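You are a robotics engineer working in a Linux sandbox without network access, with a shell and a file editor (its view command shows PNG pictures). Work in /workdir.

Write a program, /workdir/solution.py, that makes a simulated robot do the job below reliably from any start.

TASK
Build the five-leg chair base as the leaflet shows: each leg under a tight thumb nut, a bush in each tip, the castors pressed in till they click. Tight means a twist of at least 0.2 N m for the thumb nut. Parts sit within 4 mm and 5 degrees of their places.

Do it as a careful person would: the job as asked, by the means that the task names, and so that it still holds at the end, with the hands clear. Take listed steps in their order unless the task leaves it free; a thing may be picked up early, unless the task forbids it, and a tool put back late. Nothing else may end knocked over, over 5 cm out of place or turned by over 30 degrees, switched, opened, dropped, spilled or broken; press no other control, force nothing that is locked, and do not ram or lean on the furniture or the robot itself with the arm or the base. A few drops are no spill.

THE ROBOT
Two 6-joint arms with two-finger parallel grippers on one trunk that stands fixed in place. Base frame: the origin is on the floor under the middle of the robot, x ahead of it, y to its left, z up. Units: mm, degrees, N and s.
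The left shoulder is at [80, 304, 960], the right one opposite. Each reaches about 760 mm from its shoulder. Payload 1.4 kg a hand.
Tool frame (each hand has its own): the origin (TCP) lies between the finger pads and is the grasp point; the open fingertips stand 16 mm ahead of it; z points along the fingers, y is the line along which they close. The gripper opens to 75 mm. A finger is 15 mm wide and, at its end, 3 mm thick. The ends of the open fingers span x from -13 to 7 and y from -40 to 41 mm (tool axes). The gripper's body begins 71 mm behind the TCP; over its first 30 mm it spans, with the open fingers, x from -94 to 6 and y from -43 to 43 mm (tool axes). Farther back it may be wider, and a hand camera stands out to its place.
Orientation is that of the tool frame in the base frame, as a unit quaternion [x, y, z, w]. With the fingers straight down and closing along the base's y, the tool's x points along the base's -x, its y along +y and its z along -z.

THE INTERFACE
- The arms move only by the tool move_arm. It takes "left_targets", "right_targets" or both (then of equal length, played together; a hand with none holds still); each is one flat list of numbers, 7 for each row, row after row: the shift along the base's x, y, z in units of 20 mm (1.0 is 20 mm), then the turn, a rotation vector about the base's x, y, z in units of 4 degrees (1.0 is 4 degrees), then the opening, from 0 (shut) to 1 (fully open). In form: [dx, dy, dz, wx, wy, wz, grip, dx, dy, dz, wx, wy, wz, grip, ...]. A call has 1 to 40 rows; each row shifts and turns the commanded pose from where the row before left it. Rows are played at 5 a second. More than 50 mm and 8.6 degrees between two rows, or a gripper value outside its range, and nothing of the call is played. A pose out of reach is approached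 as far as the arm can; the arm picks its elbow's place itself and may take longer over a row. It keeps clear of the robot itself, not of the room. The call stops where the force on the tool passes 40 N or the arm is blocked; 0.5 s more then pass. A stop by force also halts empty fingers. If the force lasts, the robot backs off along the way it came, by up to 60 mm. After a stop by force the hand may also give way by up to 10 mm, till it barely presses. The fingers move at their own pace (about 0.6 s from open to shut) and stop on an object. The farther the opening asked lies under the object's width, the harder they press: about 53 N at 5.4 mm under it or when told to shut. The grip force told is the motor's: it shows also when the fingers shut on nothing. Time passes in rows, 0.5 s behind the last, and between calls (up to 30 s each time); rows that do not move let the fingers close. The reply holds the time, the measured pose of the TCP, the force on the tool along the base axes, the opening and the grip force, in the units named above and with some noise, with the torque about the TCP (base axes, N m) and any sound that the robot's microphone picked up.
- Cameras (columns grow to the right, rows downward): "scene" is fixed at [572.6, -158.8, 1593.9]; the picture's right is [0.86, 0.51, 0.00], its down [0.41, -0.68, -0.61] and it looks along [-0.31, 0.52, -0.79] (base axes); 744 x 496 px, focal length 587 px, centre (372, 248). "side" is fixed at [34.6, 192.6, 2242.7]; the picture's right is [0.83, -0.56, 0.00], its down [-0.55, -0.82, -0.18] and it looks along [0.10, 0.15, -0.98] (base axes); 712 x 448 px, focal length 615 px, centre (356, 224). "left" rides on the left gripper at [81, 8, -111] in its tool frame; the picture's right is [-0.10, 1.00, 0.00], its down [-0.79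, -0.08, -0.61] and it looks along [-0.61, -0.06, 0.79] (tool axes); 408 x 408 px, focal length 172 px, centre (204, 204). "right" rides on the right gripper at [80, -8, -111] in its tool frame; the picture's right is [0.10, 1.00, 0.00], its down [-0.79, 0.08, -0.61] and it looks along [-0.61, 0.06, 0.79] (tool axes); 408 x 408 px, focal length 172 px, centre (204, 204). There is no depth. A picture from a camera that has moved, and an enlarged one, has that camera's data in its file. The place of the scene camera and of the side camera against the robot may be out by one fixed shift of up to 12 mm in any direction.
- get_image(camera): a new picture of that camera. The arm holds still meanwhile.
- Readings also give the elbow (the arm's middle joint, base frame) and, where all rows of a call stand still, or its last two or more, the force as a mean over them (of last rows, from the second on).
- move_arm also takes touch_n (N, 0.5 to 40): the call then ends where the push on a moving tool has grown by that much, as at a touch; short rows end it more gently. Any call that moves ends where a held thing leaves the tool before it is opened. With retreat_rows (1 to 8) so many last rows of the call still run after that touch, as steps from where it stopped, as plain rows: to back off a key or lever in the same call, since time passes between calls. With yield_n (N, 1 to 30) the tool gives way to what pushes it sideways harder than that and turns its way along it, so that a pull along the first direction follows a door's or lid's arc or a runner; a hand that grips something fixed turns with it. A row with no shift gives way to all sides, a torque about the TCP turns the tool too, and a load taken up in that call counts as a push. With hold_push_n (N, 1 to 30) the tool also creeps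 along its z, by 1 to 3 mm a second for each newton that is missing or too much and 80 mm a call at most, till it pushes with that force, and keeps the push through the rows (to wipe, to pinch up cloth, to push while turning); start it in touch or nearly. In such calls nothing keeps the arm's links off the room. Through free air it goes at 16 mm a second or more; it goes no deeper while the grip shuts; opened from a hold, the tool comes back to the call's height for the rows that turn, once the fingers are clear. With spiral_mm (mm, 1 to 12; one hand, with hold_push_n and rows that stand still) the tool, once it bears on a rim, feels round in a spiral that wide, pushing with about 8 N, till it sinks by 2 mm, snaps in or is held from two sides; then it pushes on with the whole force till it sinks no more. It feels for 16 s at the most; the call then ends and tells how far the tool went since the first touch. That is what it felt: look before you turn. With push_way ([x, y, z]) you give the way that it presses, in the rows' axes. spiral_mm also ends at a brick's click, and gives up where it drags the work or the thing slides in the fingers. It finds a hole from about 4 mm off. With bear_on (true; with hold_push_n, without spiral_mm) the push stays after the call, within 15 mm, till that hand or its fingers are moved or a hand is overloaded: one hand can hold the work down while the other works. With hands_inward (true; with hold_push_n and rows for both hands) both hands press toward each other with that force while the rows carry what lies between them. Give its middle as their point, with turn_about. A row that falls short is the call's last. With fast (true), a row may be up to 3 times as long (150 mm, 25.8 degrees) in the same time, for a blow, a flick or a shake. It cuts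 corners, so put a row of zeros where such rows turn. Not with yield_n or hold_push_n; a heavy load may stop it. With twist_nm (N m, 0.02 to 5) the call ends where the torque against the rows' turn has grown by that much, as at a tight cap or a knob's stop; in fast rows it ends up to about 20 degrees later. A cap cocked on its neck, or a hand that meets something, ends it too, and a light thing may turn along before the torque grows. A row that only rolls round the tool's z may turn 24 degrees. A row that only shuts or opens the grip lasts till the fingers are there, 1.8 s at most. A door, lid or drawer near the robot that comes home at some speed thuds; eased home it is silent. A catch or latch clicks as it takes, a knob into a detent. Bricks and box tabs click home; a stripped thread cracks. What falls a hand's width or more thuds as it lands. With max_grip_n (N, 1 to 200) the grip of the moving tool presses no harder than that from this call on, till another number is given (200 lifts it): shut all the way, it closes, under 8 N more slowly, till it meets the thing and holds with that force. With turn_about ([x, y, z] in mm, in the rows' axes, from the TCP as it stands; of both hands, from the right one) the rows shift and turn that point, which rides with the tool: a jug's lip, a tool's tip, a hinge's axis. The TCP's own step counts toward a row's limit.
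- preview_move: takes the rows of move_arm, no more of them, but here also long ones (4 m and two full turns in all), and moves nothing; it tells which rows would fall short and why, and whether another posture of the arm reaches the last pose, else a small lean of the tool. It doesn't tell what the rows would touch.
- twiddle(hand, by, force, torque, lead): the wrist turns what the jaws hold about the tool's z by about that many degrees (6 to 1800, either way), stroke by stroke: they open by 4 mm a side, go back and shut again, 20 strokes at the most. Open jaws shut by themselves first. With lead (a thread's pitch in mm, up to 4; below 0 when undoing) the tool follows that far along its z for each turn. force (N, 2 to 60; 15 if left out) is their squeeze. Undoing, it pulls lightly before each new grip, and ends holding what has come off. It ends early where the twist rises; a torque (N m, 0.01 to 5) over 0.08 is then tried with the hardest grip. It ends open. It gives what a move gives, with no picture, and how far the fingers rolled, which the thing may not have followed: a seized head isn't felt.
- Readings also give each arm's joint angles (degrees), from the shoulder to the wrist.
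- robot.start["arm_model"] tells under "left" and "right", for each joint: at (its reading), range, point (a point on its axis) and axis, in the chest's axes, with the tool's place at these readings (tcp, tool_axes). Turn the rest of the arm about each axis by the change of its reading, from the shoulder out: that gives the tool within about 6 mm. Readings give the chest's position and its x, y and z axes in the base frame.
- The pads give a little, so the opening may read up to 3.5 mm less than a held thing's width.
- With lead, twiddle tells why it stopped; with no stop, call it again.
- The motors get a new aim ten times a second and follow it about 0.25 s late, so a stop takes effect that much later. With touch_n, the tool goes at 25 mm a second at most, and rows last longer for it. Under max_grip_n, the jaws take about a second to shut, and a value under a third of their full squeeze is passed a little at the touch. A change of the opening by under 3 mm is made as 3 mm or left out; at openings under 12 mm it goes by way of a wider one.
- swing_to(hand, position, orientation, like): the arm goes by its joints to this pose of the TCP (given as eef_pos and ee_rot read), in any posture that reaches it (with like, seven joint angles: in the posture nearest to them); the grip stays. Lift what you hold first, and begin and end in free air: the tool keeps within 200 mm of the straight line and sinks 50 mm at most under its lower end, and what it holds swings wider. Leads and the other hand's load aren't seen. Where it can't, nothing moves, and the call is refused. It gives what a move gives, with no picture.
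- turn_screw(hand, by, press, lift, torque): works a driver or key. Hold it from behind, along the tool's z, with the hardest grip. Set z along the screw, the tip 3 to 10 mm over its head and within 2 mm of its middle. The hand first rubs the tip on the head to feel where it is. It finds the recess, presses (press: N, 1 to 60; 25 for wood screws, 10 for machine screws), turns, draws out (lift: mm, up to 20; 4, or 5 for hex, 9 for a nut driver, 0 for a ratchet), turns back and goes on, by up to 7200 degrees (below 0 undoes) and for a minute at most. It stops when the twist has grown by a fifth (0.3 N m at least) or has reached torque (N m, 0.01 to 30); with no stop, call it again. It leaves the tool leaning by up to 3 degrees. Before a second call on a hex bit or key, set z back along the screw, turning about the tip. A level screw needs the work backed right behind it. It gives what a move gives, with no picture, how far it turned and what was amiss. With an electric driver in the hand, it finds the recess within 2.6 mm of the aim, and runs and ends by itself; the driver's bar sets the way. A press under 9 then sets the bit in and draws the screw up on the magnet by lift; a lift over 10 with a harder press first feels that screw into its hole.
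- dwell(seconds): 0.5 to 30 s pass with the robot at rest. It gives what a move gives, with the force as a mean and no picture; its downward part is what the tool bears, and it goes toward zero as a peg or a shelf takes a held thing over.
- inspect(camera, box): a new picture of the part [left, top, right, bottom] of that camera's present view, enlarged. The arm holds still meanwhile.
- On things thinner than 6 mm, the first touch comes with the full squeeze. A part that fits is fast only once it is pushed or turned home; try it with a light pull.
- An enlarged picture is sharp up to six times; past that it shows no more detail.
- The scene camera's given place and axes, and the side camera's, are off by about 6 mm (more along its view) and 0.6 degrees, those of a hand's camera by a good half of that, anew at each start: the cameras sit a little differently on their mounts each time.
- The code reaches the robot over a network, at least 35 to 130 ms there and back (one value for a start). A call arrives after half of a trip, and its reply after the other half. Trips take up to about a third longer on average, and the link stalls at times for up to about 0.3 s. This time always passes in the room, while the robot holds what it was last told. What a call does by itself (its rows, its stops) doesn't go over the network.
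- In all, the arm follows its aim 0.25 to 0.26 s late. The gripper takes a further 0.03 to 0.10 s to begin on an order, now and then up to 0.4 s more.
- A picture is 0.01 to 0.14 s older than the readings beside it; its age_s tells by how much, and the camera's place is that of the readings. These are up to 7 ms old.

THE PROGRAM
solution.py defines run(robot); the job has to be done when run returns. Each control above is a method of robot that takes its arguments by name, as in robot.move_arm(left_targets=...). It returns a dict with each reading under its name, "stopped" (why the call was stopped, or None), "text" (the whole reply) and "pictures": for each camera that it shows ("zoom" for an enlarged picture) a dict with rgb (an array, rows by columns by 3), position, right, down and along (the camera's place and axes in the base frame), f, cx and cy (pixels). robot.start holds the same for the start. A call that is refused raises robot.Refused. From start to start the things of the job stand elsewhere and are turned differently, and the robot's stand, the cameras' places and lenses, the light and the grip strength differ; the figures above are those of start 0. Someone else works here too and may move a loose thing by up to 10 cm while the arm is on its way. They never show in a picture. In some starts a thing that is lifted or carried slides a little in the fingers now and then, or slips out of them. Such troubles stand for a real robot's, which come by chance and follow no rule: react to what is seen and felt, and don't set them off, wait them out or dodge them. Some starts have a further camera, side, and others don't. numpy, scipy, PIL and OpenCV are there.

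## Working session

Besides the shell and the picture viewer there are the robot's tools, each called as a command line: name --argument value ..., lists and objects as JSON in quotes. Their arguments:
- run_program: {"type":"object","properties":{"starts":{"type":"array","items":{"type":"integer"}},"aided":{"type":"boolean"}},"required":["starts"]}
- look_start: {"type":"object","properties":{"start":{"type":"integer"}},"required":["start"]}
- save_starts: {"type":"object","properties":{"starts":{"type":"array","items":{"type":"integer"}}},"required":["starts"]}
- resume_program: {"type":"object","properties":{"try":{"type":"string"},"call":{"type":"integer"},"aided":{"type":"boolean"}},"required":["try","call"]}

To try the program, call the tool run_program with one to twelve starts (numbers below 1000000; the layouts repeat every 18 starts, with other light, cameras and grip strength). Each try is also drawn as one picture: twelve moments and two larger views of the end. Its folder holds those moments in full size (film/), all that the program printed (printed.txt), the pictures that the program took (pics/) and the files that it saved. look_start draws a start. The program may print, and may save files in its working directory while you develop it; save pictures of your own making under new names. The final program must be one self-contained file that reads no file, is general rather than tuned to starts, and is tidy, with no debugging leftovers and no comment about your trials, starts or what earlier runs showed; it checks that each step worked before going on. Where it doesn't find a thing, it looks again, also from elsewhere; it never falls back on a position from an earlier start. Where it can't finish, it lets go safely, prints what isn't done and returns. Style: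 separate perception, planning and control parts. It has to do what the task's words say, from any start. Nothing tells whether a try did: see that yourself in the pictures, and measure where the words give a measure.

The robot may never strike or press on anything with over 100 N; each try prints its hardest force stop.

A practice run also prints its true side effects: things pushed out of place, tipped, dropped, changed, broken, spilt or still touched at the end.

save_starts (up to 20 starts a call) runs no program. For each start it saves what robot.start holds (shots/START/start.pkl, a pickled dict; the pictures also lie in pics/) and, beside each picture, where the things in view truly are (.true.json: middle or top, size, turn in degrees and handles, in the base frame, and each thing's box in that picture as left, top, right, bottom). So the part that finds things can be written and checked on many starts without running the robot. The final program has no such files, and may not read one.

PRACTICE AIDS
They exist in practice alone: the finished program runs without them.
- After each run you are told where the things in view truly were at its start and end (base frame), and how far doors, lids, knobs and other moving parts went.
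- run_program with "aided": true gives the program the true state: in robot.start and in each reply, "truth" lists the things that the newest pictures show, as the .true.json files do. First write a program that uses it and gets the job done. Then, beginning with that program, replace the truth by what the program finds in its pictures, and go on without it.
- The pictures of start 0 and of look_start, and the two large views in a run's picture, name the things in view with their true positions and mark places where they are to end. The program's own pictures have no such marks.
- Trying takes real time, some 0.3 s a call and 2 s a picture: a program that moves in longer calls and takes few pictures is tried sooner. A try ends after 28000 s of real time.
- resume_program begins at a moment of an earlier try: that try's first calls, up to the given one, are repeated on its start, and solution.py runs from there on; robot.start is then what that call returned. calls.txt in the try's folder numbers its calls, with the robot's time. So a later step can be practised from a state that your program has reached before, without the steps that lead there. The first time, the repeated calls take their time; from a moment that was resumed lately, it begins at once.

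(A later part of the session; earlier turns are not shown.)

```bash
cd /workdir && cat m/55_grasps.py m/60_control.py
```

```text
# =============================================================================
# Planning: grasps, and the chain of picks and puts that brings a part to its seat
# =============================================================================

class Grasps:
    """Ways to pinch a kind of part: poses of the tool in its frame, all round some closing lines.

    A line is a frame whose y runs between the pads, the width there, how far ahead
    of the TCP it may lie between the fingers (the best first), and a cost.
    """

    PAD_MIDDLE = -1.5

    def __init__(self, kind, lines):
        rows = []
        for (frame, width, aheads, cost), flip in itertools.product(lines, (0, 180)):
            points = np.r_[finger_points(width + 4), hand_points("left", width + 4)]
            for rank, ahead in enumerate(aheads):
                pinch = np.array([self.PAD_MIDDLE, 0, ahead])
                poses = frame @ turn_y(np.arange(0, 360, 10.0)) @ turn_z(flip) @ shift(*-pinch)
                clear = ~inside(transform(poses, points), SHAPES[kind].solids, 1.4).any(1)
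                rows += [(pose, pinch, width, cost + 1.2 * rank) for pose in poses[clear]]
        self.poses, self.pinches, self.widths, self.costs = (np.array(column) for column in zip(*rows))


GRASPS = {
    "leg": Grasps("leg", [(shift(x, 0, 11) @ turn_x(roll), width, (11, 16), cost)
                          for x, cost in ((-22, 0), (10, 0.5), (40, 2)) for roll, width in ((0, 24.9), (90, 22))]),
    "nut": Grasps("nut", [(shift(z=10.5), 25.6, (9, 12, 14.5), 0)]),
    "bush": Grasps("bush", [(shift(z=18.9), 24.1, (9.5, 12.5), 0), (shift(z=6), 16.9, (11,), 3)]),
    "castor": Grasps("castor", [(shift(8, 0, 32), 48.6, (8,), 0), (shift(*CASTOR_AXLE), 48.6, (8, 15), 1)]
                     + [(shift(*CASTOR_AXLE) @ shift(y=y) @ turn_y(-spin) @ turn_z(90), 50, (10,), 4)
                        for y in (-17, 17) for spin in (0, 51, -85)])}
# How far above its seat a part meets the stud or the rim, and how far above it the fingers let go.
ENTRY = {"leg": STUD_TOP - CHANNEL_FLOOR, "nut": STUD_TOP - CHANNEL_FLOOR - LEG_HEIGHT, "bush": BUSH_BODY,
         "castor": CASTOR_STEM}
RELEASE = {"leg": 0.0, "nut": 0.0, "bush": 8.0, "castor": 0.0}
STROKE = 95.0               # a nut is turned from this roll of the hand to its opposite
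REGRASP_COST = 12.0


def hand_roll(side, tools):
    """How far tools that point down are turned from having the camera toward the shoulder."""
    return wrap(heading(-tools[..., :3, 0]) - heading(tools[..., :3, 3] - shoulder(side)))


def reach_costs(arm, tools):
    """How awkward tool poses are for the arm; infinite where it does not reach them."""
    joints = arm.errors.joints_for(tools)
    room = np.minimum(joints - JOINT_LOW, JOINT_HIGH - joints)
    strain = (np.maximum(1 - room / [10, 15, 28, 15, 35, 12], 0) ** 2).sum(-1)
    tilt, lean = angle_between(tools[..., :3, 2], -UP), joints[..., 4] - 90
    return np.where((room >= 0).all(-1), 3 * strain + (tilt / 40) ** 2 + (lean / 50) ** 2, np.inf)


def clearance_costs(side, tools, opening, relief):
    """How cramped the hand is at tool poses; infinite where it would touch something."""
    fingers, hand = finger_points(opening), hand_points(side, opening)
    costs = np.where(relief.gap(tools, fingers, 2) > 1.2, 0.0, np.inf)
    for points, margin, height, cost in ((hand, 4, 3, np.inf), (fingers, 4, 2, 3), (fingers, 8, 2, 1),
                                         (hand, 8, 7, 4), (hand, 16, 12, 1.5)):
        left = np.flatnonzero(np.isfinite(costs))
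        costs[left] += np.where(relief.gap(tools[left], points, margin) > height, 0, cost)
    return costs


def pose_costs(arm, tools, openings, relief):
    """The cost of putting the tool at each of any array of poses."""
    shape, openings = tools.shape[:-2], np.broadcast_to(openings, tools.shape[:-2]).ravel()
    tools, costs = tools.reshape(-1, 4, 4), np.full(len(openings), np.inf)
    near = np.flatnonzero((tools[:, 2, 2] < -0.37) & (length(tools[:, :3, 3] - shoulder(arm.side)) < 790))
    for some in np.array_split(near, len(near) // 4000 + 1):
        costs[some] = reach_costs(arm, tools[some])
        some = some[np.isfinite(costs[some])]
        for opening in np.unique(openings[some]):
            alike = some[openings[some] == opening]
            costs[alike] += clearance_costs(arm.side, tools[alike], opening, relief)
    return costs.reshape(shape)


def twins(part):
    """The poses that a part may be said to have: all those round its axis, if it is round."""
    if part.kind not in ROUND:
        return part.pose[None]
    upward = part.pose[2, :3]
    return part.pose @ turn_z(heading(upward) * (abs(upward[2]) < 0.9) + np.arange(0, 360, 15.0))


def free_spots(scene, relief, kind):
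    """Places on the board with room round them: some that both arms reach, and some by the left one."""
    x, y = grid(*[np.arange(-half + 32, half - 31, 12.0) for half in BOARD_HALF])
    places = transform(scene.board.pose, np.c_[x, y, 0 * x])
    radii = np.array([length((places - shoulder(side))[:, :2]) for side in MIRROR])
    least = 24 if kind in ROUND else 36
    cramped = sum(relief.top(places, margin) > scene.level + 1 for margin in (least + 12, least + 28))
    spots = []
    for remoteness, count in ((radii.max(0), 7 * (kind != "leg")), (abs(radii[0] - 380), 3 + 5 * (kind == "leg"))):
        ranks = np.where(relief.top(places, least) > scene.level + 1, np.inf, remoteness + 35 * cramped)
        for _ in range(count):
            if np.isfinite(ranks.min()):
                spots.append(places[ranks.argmin()])
                ranks[length(places - spots[-1]) < 40 + 30 * (kind == "leg")] = np.inf
    return spots


# Turns by which a part may be let go askew, to topple into its way of lying.
TOPPLES = {"leg": [turn_x(-28), turn_x(28)], "nut": [], "bush": [], "castor": [turn_y(-32)]}


def stagings(scene, relief, kind, rests):
    """Poses in which a part can be put down, the numbers of the states they lead to, and which are askew."""
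    shape, yaws, rows = SHAPES[kind], turn_z(np.arange(0, 360, 15.0)), []
    points = shape.edges(np.array([0, 0, 500.0]))[0][::3]
    for spot, number in itertools.product(free_spots(scene, relief, kind), rests):
        rest, first = RESTS[kind][number], len(rows)
        poses = shift(*spot) @ yaws @ rest
        under = relief.top(transform(poses, points), 10)
        roomy = (under < scene.level + 1).all(1) & ((under < scene.level - 1).mean(1) < 0.15)
        for yaw, pose in zip(yaws[roomy], poses[roomy]):
            state = first if stands(kind, rest) else len(rows)
            rows.append((pose, state, False))
            for topple in TOPPLES[kind] * (len(rests) > 2 and number == 0):
                askew = topple @ rest
                askew[:3, 3] += transform(rest, MIDDLES[kind]) - transform(askew, MIDDLES[kind])
                rows.append((shift(*spot) @ yaw @ shift(z=3 - transform(askew, points)[:, 2].min()) @ askew, state, True))
    if not rows:
        raise Trouble("there is no room to put a part down")
    return (np.array(column) for column in zip(*rows))


class Pick:
    """A planned pick: the part's pose, the tool's pose in its frame (true to it, and as made) and the opening."""

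    def __init__(self, cost, arm, part, pose, number, skew, opening):
        grasps = GRASPS[part.kind]
        self.cost, self.arm, self.part, self.pose, self.opening = cost, arm, part, pose, opening
        self.true_grasp, self.pinch, self.width = grasps.poses[number], grasps.pinches[number], grasps.widths[number]
        self.grasp = self.true_grasp @ shift(*self.pinch) @ skew @ shift(*-self.pinch)


class Planner:
    """Finds by value iteration what it costs to get a part of one kind from each grasp to an open seat.

    With no open seat the aim is only to get it out of the way. A wide planner also
    tries the unusual ways of lying.
    """

    # Turns of the hand about its x, y and z away from a true grasp; the part gives way to the pads.
    SKEWS = [([0], [0], [0]), ([-20, -12, 0, 12, 20], [0], [-30, -15, 0, 15, 30]),
             ([-8, 0, 8], [-4, -2, 0, 2, 4], [-46, -42, -38, -34, -28, -20, 20, 28, 34, 38, 42, 46])]

    def __init__(self, scene, arms, kind, places, wide=False):
        self.scene, self.arms, self.kind, self.relief = scene, arms, kind, scene.relief()
        rests = range(len(RESTS[kind]) if wide else 1 + (kind == "castor"))
        self.stagings, states, askew = stagings(scene, self.relief, kind, rests)
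        seats = [(place, pose) for place in places for pose in twins(Body(kind, scene.seat(kind, place)))]
        self.places, self.seats = [place for place, _ in seats], np.reshape([pose for _, pose in seats], (-1, 4, 4))
        grasps = GRASPS[kind]
        seat = {arm: self._seat_costs(arm, grasps.poses, grasps.widths).min(0, initial=np.inf) for arm in arms}
        put = {arm: self._put_costs(arm, grasps.poses, grasps.widths) for arm in arms}
        self.onward = np.full(len(states), np.inf if places else 0.0) + 10 * askew
        for _ in range(5):
            self.holding = {arm: np.minimum(seat[arm], (put[arm] + self.onward[:, None]).min(0)) + grasps.costs
                            for arm in arms}
            if places:
                picks = np.min([(put[arm] + self.holding[arm]).min(1) for arm in arms], 0)
                values = np.full(len(states), np.inf)
                np.minimum.at(values, states[~askew], picks[~askew])
                self.onward = REGRASP_COST + values[states] + 10 * askew

    def _put_costs(self, arm, grasps, widths):
        return pose_costs(arm, shift(z=0.5) @ self.stagings[:, None] @ grasps, widths + 16, self.relief)

    def _seat_costs(self, arm, grasps, widths):
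        kind, tools = self.kind, self.seats[:, None] @ grasps
        costs = pose_costs(arm, shift(z=RELEASE[kind]) @ tools, widths + 10, self.relief)
        left = np.isfinite(costs)
        costs[left] += reach_costs(arm, shift(z=ENTRY[kind] + 12) @ tools[left])
        costs += angle_between(abs(grasps[:, :3, 1]), np.array([0, 1.0, 0])) ** 2 / 20
        costs += (angle_between(grasps[:, :3, 2], -UP) / (12 if kind == "castor" else 16)) ** 2
        if kind == "nut":
            costs[:, angle_between(grasps[:, :3, 2], -UP) > 6] = np.inf
            return costs + abs(hand_roll(arm.side, tools) - STROKE) / 25
        camera_behind = transform(grasps, [80, 0, -111])[:, 0] > 0
        return costs + {"leg": 3, "bush": 0, "castor": 6}[kind] * camera_behind

    def best_pick(self, part, level=0, relief=None, failures=()):
        """The pick of this part that leads to a seat most cheaply; the level tells how skew it may be."""
        grasps, poses, best = GRASPS[self.kind], twins(part), None
        angles = grid(*map(np.array, self.SKEWS[level]))
        skews = turn_y(angles[1]) @ turn_x(angles[0]) @ turn_z(angles[2])
        skew_costs = (angles[0] / 9) ** 2 + (angles[2] / 14) ** 2
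        for arm, (spare, cost) in itertools.product(self.arms, ((18, 0), (11, 2.5))):
            tilts = angle_between((poses[:, None] @ grasps.poses)[..., :3, 2], -UP)
            twin, number = np.nonzero(np.isfinite(self.holding[arm]) & (tilts < 72))
            tools = poses[twin] @ grasps.poses[number] @ shift(*grasps.pinches[number].T)
            slant = 90 - angle_between(tools[:, :3, 1], UP)
            tools = tools[:, None] @ skews @ shift(*-grasps.pinches[number].T)[:, None]
            openings = grasps.widths[number] + spare
            costs = pose_costs(arm, tools, openings[:, None], relief or self.relief) + skew_costs + cost
            costs += (self.holding[arm][number] + (slant / 15) ** 2)[:, None]
            for failed in failures:
                costs += 15 * (abs(tools - failed)[..., :3, :] < [0.35, 0.35, 0.35, 15]).all((-1, -2))
            if costs.min(initial=np.inf) < (best.cost if best else np.inf):
                row, column = np.unravel_index(costs.argmin(), costs.shape)
                best = Pick(costs.min(), arm, part, poses[twin[row]], number[row], skews[column], openings[row])
        return best

    def destination(self, arm, may_seat=True):
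        """Where the arm best takes what it holds: the place (None for the board) and the part's pose there."""
        grasp, width = inverse(arm.hold)[None], np.array([arm.width])
        put, seat = self._put_costs(arm, grasp, width)[:, 0], self._seat_costs(arm, grasp, width)[:, 0]
        put = put + np.minimum(self.onward, 1e3)
        if may_seat and seat.min(initial=np.inf) < put.min():
            return self.places[seat.argmin()], self.seats[seat.argmin()]
        return None, self.stagings[put.argmin()] if np.isfinite(put.min()) else None


def hub_goal(scene):
    """The shift that brings all of the hub's seats within the left arm's reach, clear of the loose parts."""
    away = (scene.hub.position - shoulder("left")) * [1, 1, 0]
    needed = np.clip(length(away), 365, 408) - length(away)
    if abs(needed) < 12:
        return None
    relief, outline = Relief(0.0).plus(scene.loose), transform(scene.hub.pose, SHAPES["hub"].points)
    turns = np.arange(-30, 31, 10.0)
    moves = transform(turn_z(turns), unit(away)) * needed / np.cos(np.radians(turns))[:, None]
    touched = [(relief.top(outline + move * np.linspace(0.2, 1, 5)[:, None, None], 6) > 0).sum() for move in moves]
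    return moves[np.argmin(touched + abs(turns) / 10)]


# =============================================================================
# Control
# =============================================================================

class Arm:
    """One arm: its readings, its true pose and its moves.

    Friction makes a joint trail its command by LAG, and load by a bias that is
    learnt on the way, so every path is played with that much lead. Steps too small
    for that are made by short kicks of the command.
    """

    LAG = np.array([0.33, 1.3, 0.75, 0.62, 0.57, 0.53])
    KICK_YIELD = np.array([0.6, 0.5, 0.65, 0.35, 0.33, 0.4])
    ROW_SHIFT, ROW_TURN, MAX_ROWS = 48.0, 8.3, 40

    def __init__(self, robot, side, picture):
        self.robot, self.side, self.lens = robot, side, Lens(picture)
        self.take_readings(robot.start)
        self.command, self.grip = forward(side, self.joints), self.width
        self.errors = ArmErrors(side, inverse(self.command) @ stated_camera_pose(picture))
        self.sense, self.correction = np.zeros(6), np.eye(4)
        self.bias = np.array([0.0, -0.3, 0.0, 0.0, 0.0, 0.0])
        self.kick_threshold = np.outer([1.7, 1.7], self.LAG)
        self.load, self.hold = None, None       # the part in the fingers and its pose in the tool frame

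    # ---- readings and true poses

    def take_readings(self, reply):
        joints, position, quaternion, force, moment = (
            np.array(reply[f"{self.side}_{name}"], float)
            for name in ("joint angles", "eef_pos", "ee_rot", "contact_force", "moment"))
        joints = np.delete(joints, 2)
        pose = make_pose(position, Rotation.from_quat(quaternion).as_matrix())
        weights = np.array([1.0, 1.0, 1.0, 0.5, 0.5, 0.5])
        slopes = jacobian(self.side, joints) * weights[:, None]
        miss = difference(pose, forward(self.side, joints)) * weights
        self.joints = joints + np.linalg.solve(slopes.T @ slopes + np.eye(6), slopes.T @ miss)
        self.force, self.moment = force, moment
        self.width, self.squeeze = reply[f"{self.side}_grip_width"], reply[f"{self.side}_finger_force"]

    def tool_at(self, joints):
        return self.correction @ self.errors.links(joints, self.sense)[-1]

    @property
    def tool(self):
        return self.tool_at(self.joints)

    def joints_for(self, tool):
        return within_limits(self.errors.joints_for(inverse(self.correction) @ tool))

    def correct(self, camera):
        """Takes the camera's fitted pose as the truth round about here."""
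        self.correction = camera.pose @ inverse(self.tool @ self.errors.mount()) @ self.correction

    def points(self):
        """Points on the hand and on what it holds (tool frame)."""
        load = transform(self.hold, self.load.shape.points[::3]) if self.load else np.zeros((0, 3))
        return np.r_[finger_points(self.width), hand_points(self.side, self.width), load]

    # ---- pictures

    def view(self, picture, camera=None):
        """A view of this arm's camera, in which the hand itself is hidden."""
        view = View(picture, camera or Camera(self.tool @ self.errors.mount()))
        for corners in hand_hulls(self.width):
            view.hide(transform(view.camera.pose @ inverse(self.errors.mount()), corners), 1.0)
        return view

    def picture(self):
        return self.robot.get_image(camera=self.side)["pictures"][self.side]

    def look(self):
        return self.view(self.picture())

    def look_at(self, point, radius, camera=None):
        """An enlarged view round a point, or None where the camera does not cover it."""
        camera = camera or Camera(self.tool @ self.errors.mount())
        box = self.lens.box_round(transform(inverse(camera.pose), point), radius)
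        return box and self.view(self.robot.inspect(camera=self.side, box=box)["pictures"]["zoom"], camera)

    # ---- moves

    def call(self, name, **options):
        reply = getattr(self.robot, name)(**options)
        self.take_readings(reply)
        return reply

    def send(self, commands, grip=None, **options):
        """Plays commanded joint angles, a row for each, and returns the last reply."""
        self.grip = float(np.clip(self.grip if grip is None else grip, 0, FULL_OPENING))
        rows, poses = [], [self.command]
        for goal in forward(self.side, commands):
            step = difference(goal, poses[-1])
            count = int(max(length(step[:3]) / self.ROW_SHIFT, length(step[3:]) / self.ROW_TURN)) + 1
            rows += [np.r_[step[:3] / 20 / count, step[3:] / 4 / count, self.grip / FULL_OPENING]] * count
            poses.append(goal)
        for first in range(0, len(rows), self.MAX_ROWS):
            targets = np.concatenate(rows[first:first + self.MAX_ROWS]).tolist()
            reply = self.call("move_arm", **{f"{self.side}_targets": targets}, **options)
            if reply["stopped"]:
                self.command = self._command_after_stop(np.array(poses), reply["stopped"])
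                return reply
        self.command = poses[-1]
        return reply

    def _command_after_stop(self, poses, reason):
        """A stop leaves the command on the played line, as far along as the tool got, or at the tool."""
        read = forward(self.side, self.joints)
        if "line" not in reason:
            return read
        shares = np.linspace(0, 1, 10)[:, None, None, None]
        poses = (poses[:-1] * (1 - shares) + poses[1:] * shares).reshape(-1, 4, 4)
        misses = difference(poses, read)
        nearest = poses[(length(misses[:, :3]) + length(misses[:, 3:])).argmin()]
        return make_pose(nearest[:3, 3], Rotation.from_matrix(nearest[:3, :3]).as_matrix())

    def follow(self, path, grip=None, rest=2, free=True, **options):
        """Moves along a path of joint readings; a move through free air refines the bias."""
        commands, joints, run = [], self.joints, np.zeros(6)
        for target in path:
            step, joints = target - joints, target
            self.sense = np.clip(self.sense + step / 0.1, -1, 1)
            run = np.where(run * step < 0, 0, run) + step
            commands.append(target + self.bias + self.LAG * np.clip(run / 0.1, -1, 1))
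        reply = self.send(commands + commands[-1:] * rest, grip, **options)
        if free and rest >= 2 and not reply["stopped"]:
            self.bias = self.bias + 0.4 * (abs(run) > 1.2) * np.clip(joints - self.joints, -0.8, 0.8)
        return reply

    def go(self, path, grip=None, rest=2, free=True):
        """Follows a path on which nothing should stop the arm."""
        stopped = self.follow(path, grip, rest, free)["stopped"]
        if stopped:
            raise Trouble(f"the {self.side} arm stopped: {stopped}")

    def set_grip(self, grip, rows=3, **options):
        """Opens or shuts the fingers while the joints are left at ease."""
        return self.send([self.joints + self.bias] * rows, grip, **options)

    def line(self, goal, step=12.0):
        """Joint readings along the straight line from the tool's true pose to the goal."""
        start = self.tool
        way = difference(goal, start)
        count = int(max(length(way[:3]), 4 * length(way[3:])) / step) + 1
        joints = self.joints_for(np.array([blend(start, goal, k / count) for k in range(count + 1)]))
        sense = np.clip(self.sense + (joints[-1] - joints[0]) / 0.1, -1, 1)
        return joints[1:] + ArmErrors.BACKLASH * sense

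    def kick(self, steps):
        """Shifts joints by fractions of a degree, and learns how hard a kick that takes."""
        before, ways, kicked = self.joints, (steps > 0).astype(int), np.flatnonzero(steps)
        ease = before + self.bias
        push = np.sign(steps) * self.kick_threshold[ways, np.arange(6)] + steps / self.KICK_YIELD
        self.send([ease, ease + push, ease])
        moved = self.joints - before
        short = np.sign(steps) * (steps - moved) / self.KICK_YIELD
        self.kick_threshold[ways[kicked], kicked] += 0.5 * np.clip(short, -0.6, 0.6)[kicked]
        self.kick_threshold = np.clip(self.kick_threshold, 0.7 * self.LAG, 4 * self.LAG)
        self.sense = np.clip(self.sense + np.where(steps != 0, moved, 0) / 0.1, -1, 1)

    def dip_angle(self, point, height):
        """The turn of the shoulder alone that takes a point (tool frame) to that height."""
        angle = 0.0
        for _ in range(3):
            joints = self.joints + angle * np.eye(6)[1]
            place = transform(self.tool_at(joints), point)
            angle += (height - place[2]) / jacobian(self.side, joints, place)[2, 1]
        return angle

    def dip(self, point, height, push=0.0, **options):
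        """Lowers or lifts by the shoulder alone, so that the other joints stay exactly put."""
        angle = self.dip_angle(point, height)
        lever = abs(jacobian(self.side, self.joints)[2, 1]) * 0.0573
        lead = np.sign(angle) * self.LAG[1] + push * lever / 1.4
        ease, count = self.joints + self.bias, int(abs(angle) / 0.6) + 1
        turns = np.r_[0, lead * 0.7, lead + np.linspace(0, angle, count + 1)[1:], lead + angle]
        self.sense[1] = np.sign(angle)
        return self.send(ease + turns[:, None] * np.eye(6)[1], **options)

    def trim(self, goal, point, tolerance, yaw_matters=True):
        """Kicks the joints till a dip would take the point (tool frame) through its place at the goal."""
        target = transform(goal, point)
        for _ in range(10):
            joints = self.joints + self.dip_angle(point, target[2]) * np.eye(6)[1]
            tool = self.tool_at(joints)
            miss = np.r_[target - transform(tool, point), difference(goal, tool)[3:]]
            weights = np.array([1, 1, 10, 0.4, 0.4, 0.6 * yaw_matters + 0.01])
            coarse = length(miss[:2]) > 1.2 or length(miss[3:] * weights[3:]) > 0.6
            if length(miss[:2]) < tolerance and not coarse:
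                return True
            costs = np.array([0.3, 0.01, 0.6, 0.2, 0.2, 0.3] if coarse else [1e3, 0.01, 1e3, 0.2, 0.2, 1e3])
            slopes = jacobian(self.side, joints, transform(tool, point)) * weights[:, None]
            steps = np.linalg.solve(slopes.T @ slopes + np.diag(costs ** 2), slopes.T @ (miss * weights))
            steps[1] = 0
            self.kick(np.where(abs(steps) > [0.06, 1, 0.15, 0.03, 0.04, 0.15], np.clip(0.85 * steps, -0.8, 0.8), 0))
        return False
```

```bash
cd /workdir && cat m/70_looking.py devrun.py build.py t7.py t9.py t10.py; ls x x/old; cat dev.py
```

```text
# =============================================================================
# Control: moving the cameras about and keeping the scene up to date
# =============================================================================

PARKINGS = [{"left": 55, "right": -55}, {"left": 105, "right": -55}, {"left": 5, "right": -100}]
# Poses from which an arm learns its errors: reach, swing, height, roll, tilt, way of the tilt.
TOUR = [(340, 0, 210, 0, 0, 0), (380, 22, 160, -70, 0, 0), (400, -18, 160, 70, 0, 0), (440, 0, 140, 20, 30, 0),
        (360, 12, 160, -30, 25, -90), (300, -12, 190, 40, 20, 90), (450, 0, 120, -60, 0, 0),
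        (560, -8, 170, 0, 35, 0), (330, 0, 120, 0, 0, 0)]
TILE = 300.0


class Workshop:
    """The robot with its arms and cameras, and what it knows of the scene."""

    def __init__(self, robot):
        pictures = robot.start["pictures"]
        self.robot = robot
        self.arms = {side: Arm(robot, side, pictures[side]) for side in MIRROR}
        self.fixed = {name: (Lens(picture), Camera(stated_camera_pose(picture)))
                      for name, picture in pictures.items() if name not in MIRROR}
        self.parking, self.parked, self.scene = PARKINGS[0], set(), None

    # ---- getting about

    def travel(self, arm, tool, grip=None, rest=2):
        """Takes the tool to a pose by a free route, while the other arm keeps out of the way."""
        self.park(*[other for other in self.arms.values() if other is not arm])
        self.parked.discard(arm.side)
        self._drive(arm, tool, grip, rest)

    def park(self, *arms):
        for arm in arms:
            if arm.side not in self.parked:
                self._drive(arm, hand_pose(arm.side, 240, self.parking[arm.side], 1010, tilt=5), None, 0)
                self.parked.add(arm.side)

    def _drive(self, arm, tool, grip, rest):
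        arm.correction = np.eye(4)
        goal = arm.joints_for(tool)
        if self.scene is None:
            path = joint_line(arm.joints, goal)
        else:
            path = plan_route(arm.errors, arm.joints, goal, arm.points(), self.scene.relief())
        arm.go(path, grip, rest)

    # ---- first finding the work

    def fixed_view(self, name, picture=None):
        """A view of a fixed camera in which the arms are hidden."""
        picture = picture or self.robot.get_image(camera=name)["pictures"][name]
        return self.hide_arms(View(picture, self.fixed[name][1]))

    def hide_arms(self, view, but=None):
        for arm in self.arms.values():
            for corners in arm_hulls(arm.errors.links(arm.joints)) * (arm is not but):
                view.hide(corners, 5)
        return view

    def locate(self):
        """Finds the hub, the board and the leaflet, parking the arms elsewhere if they hide them."""
        for self.parking in PARKINGS:
            self.parked.clear()
            self.park(*self.arms.values())
            views = [self.fixed_view(name) for name in self.fixed]
            found = [(view, *find_hub(view)) for view in views]
            view, hub, fit = max(found, key=lambda entry: entry[2].hits[entry[1]])
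            if fit.support() > 0.6 and fit.seen[hub] > 250:
                board, fit = find_board(view, hub)
                if fit.support() > 0.5:
                    break
        else:
            raise Trouble("the hub and its board were not found")
        board.pose = board.pose @ turn_z(180 * (heading(board.pose[:3, 0]) ** 2 > 110 ** 2))
        hub.pose = shift(z=board.position[2] - hub.position[2]) @ hub.pose
        for other in views:
            if other is not view:
                find_camera(other, [board, hub], loosely(15, 1.5) ** 2)
        self.scene = Scene(board, hub, find_leaflet(views, board))

    def calibrate(self, arm, target):
        """Learns an arm's errors from its camera's views of the board and the hub."""
        scene, good = self.scene, 0
        away = target - shoulder(arm.side)
        for number, (reach, swing, height, *turns) in enumerate(TOUR * 2):
            again = number >= len(TOUR)
            if again and good >= 7:
                break
            lean = np.clip((length(away[:2]) - 450) / 8, 0, 25) * (reach < 500)
            tool = hand_pose(arm.side, reach + 5 * lean, heading(away) + swing, scene.level + height + 40 * again, *turns)
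            tool = nudge(np.r_[0, 0, 0, lean * unit(np.cross(away, UP))], tool[:3, 3]) @ tool
            if scene.relief().gap(tool, arm.points(), 30) < 10:
                continue
            self.travel(arm, tool, FULL_OPENING, 3)
            good += self._sight(arm)
        if good < 4:
            raise Trouble(f"the {arm.side} hand's camera does not make out the board")

    def _sight(self, arm):
        picture, errors, hub = arm.picture(), arm.errors, self.scene.hub
        view = View(picture, Camera(errors.mount()))
        fit = Fit([view], [Body("fingers", np.eye(4), finger_shape(arm.width))], {view.camera: loosely(6, 1)})
        if fit.support() > 0.7:
            errors.learn(np.full(6, np.nan), np.zeros(6), view.camera.pose, fit.covariance(view.camera))
        view, bodies, screens = arm.view(picture), [self.scene.board, hub], [self.scene.mount]
        self.hide_arms(view, but=arm)
        fit = find_camera(view, bodies, errors.camera_covariance(arm.joints, arm.sense), screens)
        if fit.support() < 0.5 or sum(fit.seen.values()) < 80:
            return False
        fit = Fit([view], bodies, {view.camera: loosely(5, 1), hub: sliding(0.5, 0.1)}, (4, 3, 2, 2), screens)
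        errors.learn(arm.joints, arm.sense, view.camera.pose, fit.covariance(view.camera))
        return True

    def get_ready(self):
        self.locate()
        scene, (left, right) = self.scene, self.arms.values()
        self.calibrate(left, scene.hub.position)
        scene.mount.pose = left.errors.foot()
        scene.settle()
        right.errors.values[:3] = left.errors.values[:3]
        self.calibrate(right, transform(scene.board.pose, [-60, -290, 0]))

    # ---- finding the parts

    def tiles(self):
        """Middles of squares that cover the board and the table round it, the likeliest first."""
        places = [(x, y, 0) for y in (-170, -450, 320, 80) for x in (180, -110)]
        return list(transform(self.scene.board.pose, places))

    def tile_views(self, centres, distance):
        """For each square, enlarged views of the fixed cameras and two of the nearer hand's."""
        self.park(*self.arms.values())
        tiles = []
        for centre in centres:
            boxes = {name: lens.box_round(transform(inverse(camera.pose), centre), 0.68 * TILE)
                     for name, (lens, camera) in self.fixed.items()}
            tiles.append([self.fixed_view(name, self.robot.inspect(camera=name, box=box)["pictures"]["zoom"])
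                          for name, box in boxes.items() if box])
        for centre in centres:
            arm, views = min(self.arms.values(), key=lambda arm: length(centre - shoulder(arm.side))), tiles.pop(0)
            for aside in (-17, 17):
                tool = lookout_pose(arm.side, centre, distance, aside)
                if self.scene.relief().gap(tool, arm.points(), 25) > 20:
                    self.travel(arm, tool, FULL_OPENING)
                    wide = self.observe(arm)[0][0]
                    views.append(arm.look_at(centre, 0.55 * TILE, wide.camera) or wide)
            yield centre, views

    def observe(self, arm, free=None, spots=(), screens=()):
        """Fits the hand's camera and the free bodies to a wide view and to close ones of the spots."""
        scene, free = self.scene, free or {}
        wide = arm.look()
        views = [wide] + [view for view in (arm.look_at(*spot, wide.camera) for spot in spots) if view]
        freedom = {wide.camera: np.linalg.cholesky(arm.errors.camera_covariance(arm.joints, arm.sense)), **free}
        bodies = list({body: None for body in [scene.board, scene.hub, *free]})
        screens, hub_before = [scene.mount, *scene.bodies(), *screens], scene.hub.pose
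        fit = Fit([wide], bodies, freedom, screens=screens)
        if spots:
            fit = Fit(views, bodies, freedom, (10, 7, 5, 3, 2, 2), screens)
        scene.carry(scene.hub.pose @ inverse(hub_before), but=bodies)
        arm.correct(wide.camera)
        return views, fit
import pickle,time,traceback,re,os,io
np.set_printoptions(precision=2,suppress=True,linewidth=250)
cv2.setNumThreads(1)
BASE=0
class Logged:
    def __init__(s,robot):
        s.r=robot;s.start=robot.start;s.Refused=robot.Refused;s.log=[('start',{},s.slim(robot.start))];s.last=dict(robot.start)
    def slim(s,r):
        r=dict(r)
        if 'pictures' in r: r['pictures']={k:{a:b for a,b in dict(p).items() if a!='rgb'} for k,p in r['pictures'].items()}
        return r
    def __getattr__(s,name):
        if name.startswith('_'): raise AttributeError(name)
        def call(**k):
            try: r=getattr(s.r,name)(**k)
            except s.Refused as e:
                s.log.append((name,k,{'refused':str(e)}));P('REFUSED',name,str(e)[:200]);raise
            s.log.append((name,k,s.slim(r)));s.last.update(r)
            if r.get('stopped') or 'heard' in r['text']: P('  !!',name,'#%d'%N(),r.get('stopped'),[l for l in extra(r) if 'heard' in l])
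            return r
        return call
_out=[]
def P(*v):
    if not _out: _out.append(open('out.txt','w',buffering=1))
    print(*v,file=_out[0])
def N(): return BASE+len(R.log)-1
def extra(r): return [l for l in r['text'].split('\n') if not re.match(r'(left_|right_|chest|time_s)',l)]
class Pk(pickle.Pickler):
    def persistent_id(s,o):
        if isinstance(o,type) and globals().get(o.__name__) is o and o.__module__==Body.__module__: return 'c:'+o.__name__
        if isinstance(o,Logged): return 'r:'
        if isinstance(o,Shape):
            for k,v in SHAPES.items():
                if v is o: return 's:'+k
        if isinstance(o,Relief): return 'n:'
class Un(pickle.Unpickler):
    def persistent_load(s,p): return {'c':lambda:globals()[p[2:]],'r':lambda:globals().get('R'),'s':lambda:SHAPES[p[2:]],'n':lambda:None}[p[0]]()
def dump(name,obj):
    with open(name,'wb') as f: Pk(f).dump(obj)
def undump(name): return Un(open(name,'rb')).load()
def checkpoint(W): dump('ck_%d.pkl'%N(),W);P('CHECKPOINT',N(),'t%.0f'%R.last['time_s'],'cpu%.0f'%time.process_time())
def restore(run,n):
    global BASE
    import glob
    BASE=n;W=undump(glob.glob(f'/workdir/runs/{run}_*/ck_{n}.pkl')[0]);W.scene.settle();return W
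def overlay(view,bodies,scale=1,screens=(),mask=False):
    im=view.rgb.copy()
    if mask: im[view.hidden>0]=(im[view.hidden>0]*.7+np.array([0,50,0])).astype(np.uint8)
    im=cv2.resize(im,None,fx=scale,fy=scale,interpolation=cv2.INTER_CUBIC);S=[s for b in list(bodies)+list(screens) for s in b.solids()]
    col={'board':(0,255,255),'hub':(255,0,255),'leg':(0,255,0),'nut':(255,0,0),'bush':(0,0,255),'castor':(255,255,0)}
    for b in bodies:
        Q,_=visible_edges(view,b,S)
        for u in view.project(transform(b.pose,Q))*scale-.5: cv2.circle(im,(int(u[0]*16),int(u[1]*16)),14,col.get(b.kind,(255,0,0)),-1,cv2.LINE_AA,4)
    return im
def side_by_side(ims):
    h=max(i.shape[0] for i in ims);return np.hstack([np.pad(i,((0,h-i.shape[0]),(0,0),(0,0))) for i in ims])
def snap(tag,views,bodies): cv2.imwrite(f'o{N():04d}_{tag}.jpg',side_by_side([overlay(v,bodies) for v in views])[...,::-1])
def after(cls,name):
    def deco(f):
        old=getattr(cls,name) if cls else globals()[name]
        def new(*a,**k):
            r=old(*a,**k);f(r,*a,**k);return r
        setattr(cls,name,new) if cls else globals().__setitem__(name,new)
    return deco
def run(robot):
    global R
    R=Logged(robot)
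    try: main(R)
    except Exception: P(traceback.format_exc());print(traceback.format_exc()[-400:])
    finally: pickle.dump(R.log,open('log.pkl','wb'));P('END t%.0f cpu%.0f'%(R.last['time_s'],time.process_time()))
import sys,glob,os
src=''.join(open(f).read() for f in sorted(glob.glob('/workdir/m/*.py')))
if len(sys.argv)>1: src+='\n'+open('/workdir/devrun.py').read()+'\n'+''.join(open(f).read()+'\n' for f in sys.argv[1:])
open('/workdir/solution.py','w').write(src)
compile(src,'solution.py','exec')
from dev import *
import dev,time
KN={'base leg':'leg','thumb nut':'nut','castor bush':'bush','braked castor':'castor'}
def describe(p): return '%s %s t%.0f'%(p.kind,middle(p).round(),angle_between(p.pose[:3,2],UP))
_id=dev.identify;V_=os.environ.get('V')
def bg(views,place,floor,screens,*a):
    p=_id(views,place,floor,screens,*a);bg.n+=1
    fr=sys._getframe(1).f_locals;sg=fr['signs'][fr['best']]
    if V_: print('%d,%d:%.2f%s'%(*place[:2],sg,' %s%d'%(p.kind.upper(),p.merit) if p else ''),end='; ')
    return p
dev.identify=bg
ims=[]
for s in map(int,sys.argv[2:]):
    W,T=tiles_of(s);S=W.scene;S.loose=[];t=time.time();bg.n=0
    for c,V in T:
        if os.environ.get('NOSIDE') and len(V)==3: V=[V[0],V[2]]
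        find_parts([mkview(d) for d in V],S,c,TILE/2)
    print(s,'%.0fs'%(time.time()-t),bg.n,'tries; missing',[S.missing(k) for k in ORDER],'weakest',['%s %.0f/%.2f'%(describe(p),p.merit,p.support) for p in sorted(S.loose,key=lambda p:p.merit)[:2-sum(min(S.missing(k),0) for k in ORDER)]],flush=True)
    S.surveyed=True;dump(f'v/world{s}.pkl',W)
    X,Y=np.meshgrid(np.arange(360,-260,-1.),np.arange(470,-600,-1.),indexing='ij');G=transform(S.board.pose,np.dstack([X,Y,0*X+8]));im=np.zeros(X.shape+(3,),np.uint8);best=np.full(X.shape,1e9)
    for c,V in T:
        v=mkview(V[1 if len(V)==3 else 0]);u=v.project(G);d=np.where((u>0).all(-1)&(u<v.size).all(-1),length(G-c),1e9);m=d<best;best[m]=d[m];im[m]=v.sample(overlay(v,S.loose),u)[m]
    cv2.putText(im,str(s),(5,25),0,1,(255,0,0),2);ims.append(im)
save(ims,sys.argv[1],cols=2)
from dev import *
# crops round a place: python t9.py name start x y [start x y ...]
ims=[];A=sys.argv[2:]
for k in range(0,len(A),3):
    s,x,y=int(A[k]),float(A[k+1]),float(A[k+2]);W,T=tiles_of(s);W2=undump(f'v/world{s}.pkl');p=np.array([x,y,W.scene.level+15])
    c,V=min(T,key=lambda t:abs(t[0]-p)[:2].max())
    for d in V:
        v=mkview(d);u=v.project(p);r=int(70*v.scale(p));o=overlay(v,W2.scene.loose,1) if os.environ.get('O') else v.rgb
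        M=np.array([[1,0,r-u[0]],[0,1,r-u[1]]])*(340/(2*r));ims.append(cv2.warpAffine(o,M,(340,340),flags=cv2.INTER_CUBIC))
    if len(V)<3: ims.append(ims[-1]*0)
save(ims,sys.argv[1],cols=6,gamma=.8)
from dev import *
import time
def gd(arm,T):
    q=arm.errors.joints_for(T);return '%s tilt%.0f J5%+.0f J6%+.0f el%.0f'%(arm.side[0],angle_between(T[:3,2],-UP),q[4]-90,q[5],q[2])
def choose(S,arms,kind):
    for wide,level in((0,0),(0,1),(1,0),(1,1),(1,2)):
        if level==0: pl=Planner(S,arms,kind,S.open_places(kind),wide)
        p=[x for x in(pl.best_pick(q,level) for q in S.supply(kind)) if x]
        if p: return pl,min(p,key=lambda x:x.cost),(wide,level)
    return pl,None,None
for s in map(int,sys.argv[1:]):
    W=undump(f'v/world{s}.pkl');S=W.scene;S.settle();arms=list(W.arms.values());t=time.time()
    m=hub_goal(S);print('==',s,'hub',S.hub.position,m)
    if m is not None: S.carry(shift(*m))
    for kind in ORDER:
        for n in range(22):
            if not S.open_places(kind): break
            if not S.supply(kind):
                for pl_ in S.open_places(kind): S.fitted[kind,pl_]=Body(kind,S.seat(kind,pl_));print('  fake',kind)
                break
            pl,p,lv=choose(S,arms,kind)
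            if not p:
                print('  STUCK',[(kind,middle(q).round()) for q in S.supply(kind)]);S.loose=[q for q in S.loose if q.kind!=kind];continue
            a=p.arm;txt='  %s %s %s c%.0f %s'%(kind,middle(p.part)[:2].round(),lv if lv!=(0,0) else '',p.cost,gd(a,p.pose@p.grasp))
            a.hold=inverse(p.true_grasp);a.width=p.width;S.loose.remove(p.part);pl.relief=S.relief()
            place,pose=pl.destination(a);p.part.pose=pose
            if os.environ.get('V') or lv!=(0,0) or p.cost>30: print(txt,'->',place if place is not None else (middle(p.part)[:2].round(),round(angle_between(pose[:3,2],UP))),gd(a,pose@p.true_grasp))
            if place is None: S.loose.append(p.part)
            else: S.fitted[kind,place]=p.part
        print(' ',kind,n,'moves',end=';' if not os.environ.get('V') else '\n')
    print(' %.0fs'%(time.time()-t))
x:
old
s1.py

x/old:
common.py
e1.py
e10.py
e2.py
e3.py
e4.py
e5.py
e6.py
e7.py
e8.py
e9.py
import glob,pickle,numpy as np,cv2,os,json,sys
from PIL import Image
_src=''.join(open(f).read() for f in sorted(glob.glob('/workdir/m/*.py')))+'\n'+open('/workdir/devrun.py').read()
_f='/workdir/v/_all.py';open(_f,'w').write(_src)
exec(compile(_src,_f,'exec'))
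P=print
def save(ims,name='a',gamma=1,cols=99):
    rows=[side_by_side(ims[k:k+cols]) for k in range(0,len(ims),cols)];w=max(r.shape[1] for r in rows)
    im=np.vstack([np.pad(r,((0,0),(0,w-r.shape[1]),(0,0))) for r in rows])
    Image.fromarray((255*(im/255.)**gamma).astype(np.uint8)).save(f'/workdir/v/{name}.png')
def rundir(start,run='*'): return sorted(glob.glob(f'/workdir/runs/{run}_start{start}'))[-1]
def loadlog(run): return pickle.load(open(run+'/log.pkl','rb'))
def rd(f): return np.array(Image.open(f).convert('RGB'))
def truth_of(s):
    T={}
    for f in glob.glob(f'/workdir/shots/{s%18}/pics/*.true.json')+glob.glob(f'/workdir/shots/{s%18+18}/pics/*.true.json'):
        for t in json.load(open(f))['things']: T[(t['name'],tuple(t['centre']))]=t
    return list(T.values())
def start_of(s): return pickle.load(open(f'/workdir/shots/{s}/start.pkl','rb'))
def mkview(d):
    v=View(d,Camera(d['pose']));v.hidden=d['hidden'];return v
def tiles_of(s):
    W,out=undump(sorted(glob.glob(f'/workdir/runs/*_start{s}/tiles.pkl'))[-1]);W.scene.settle();return W,out
```

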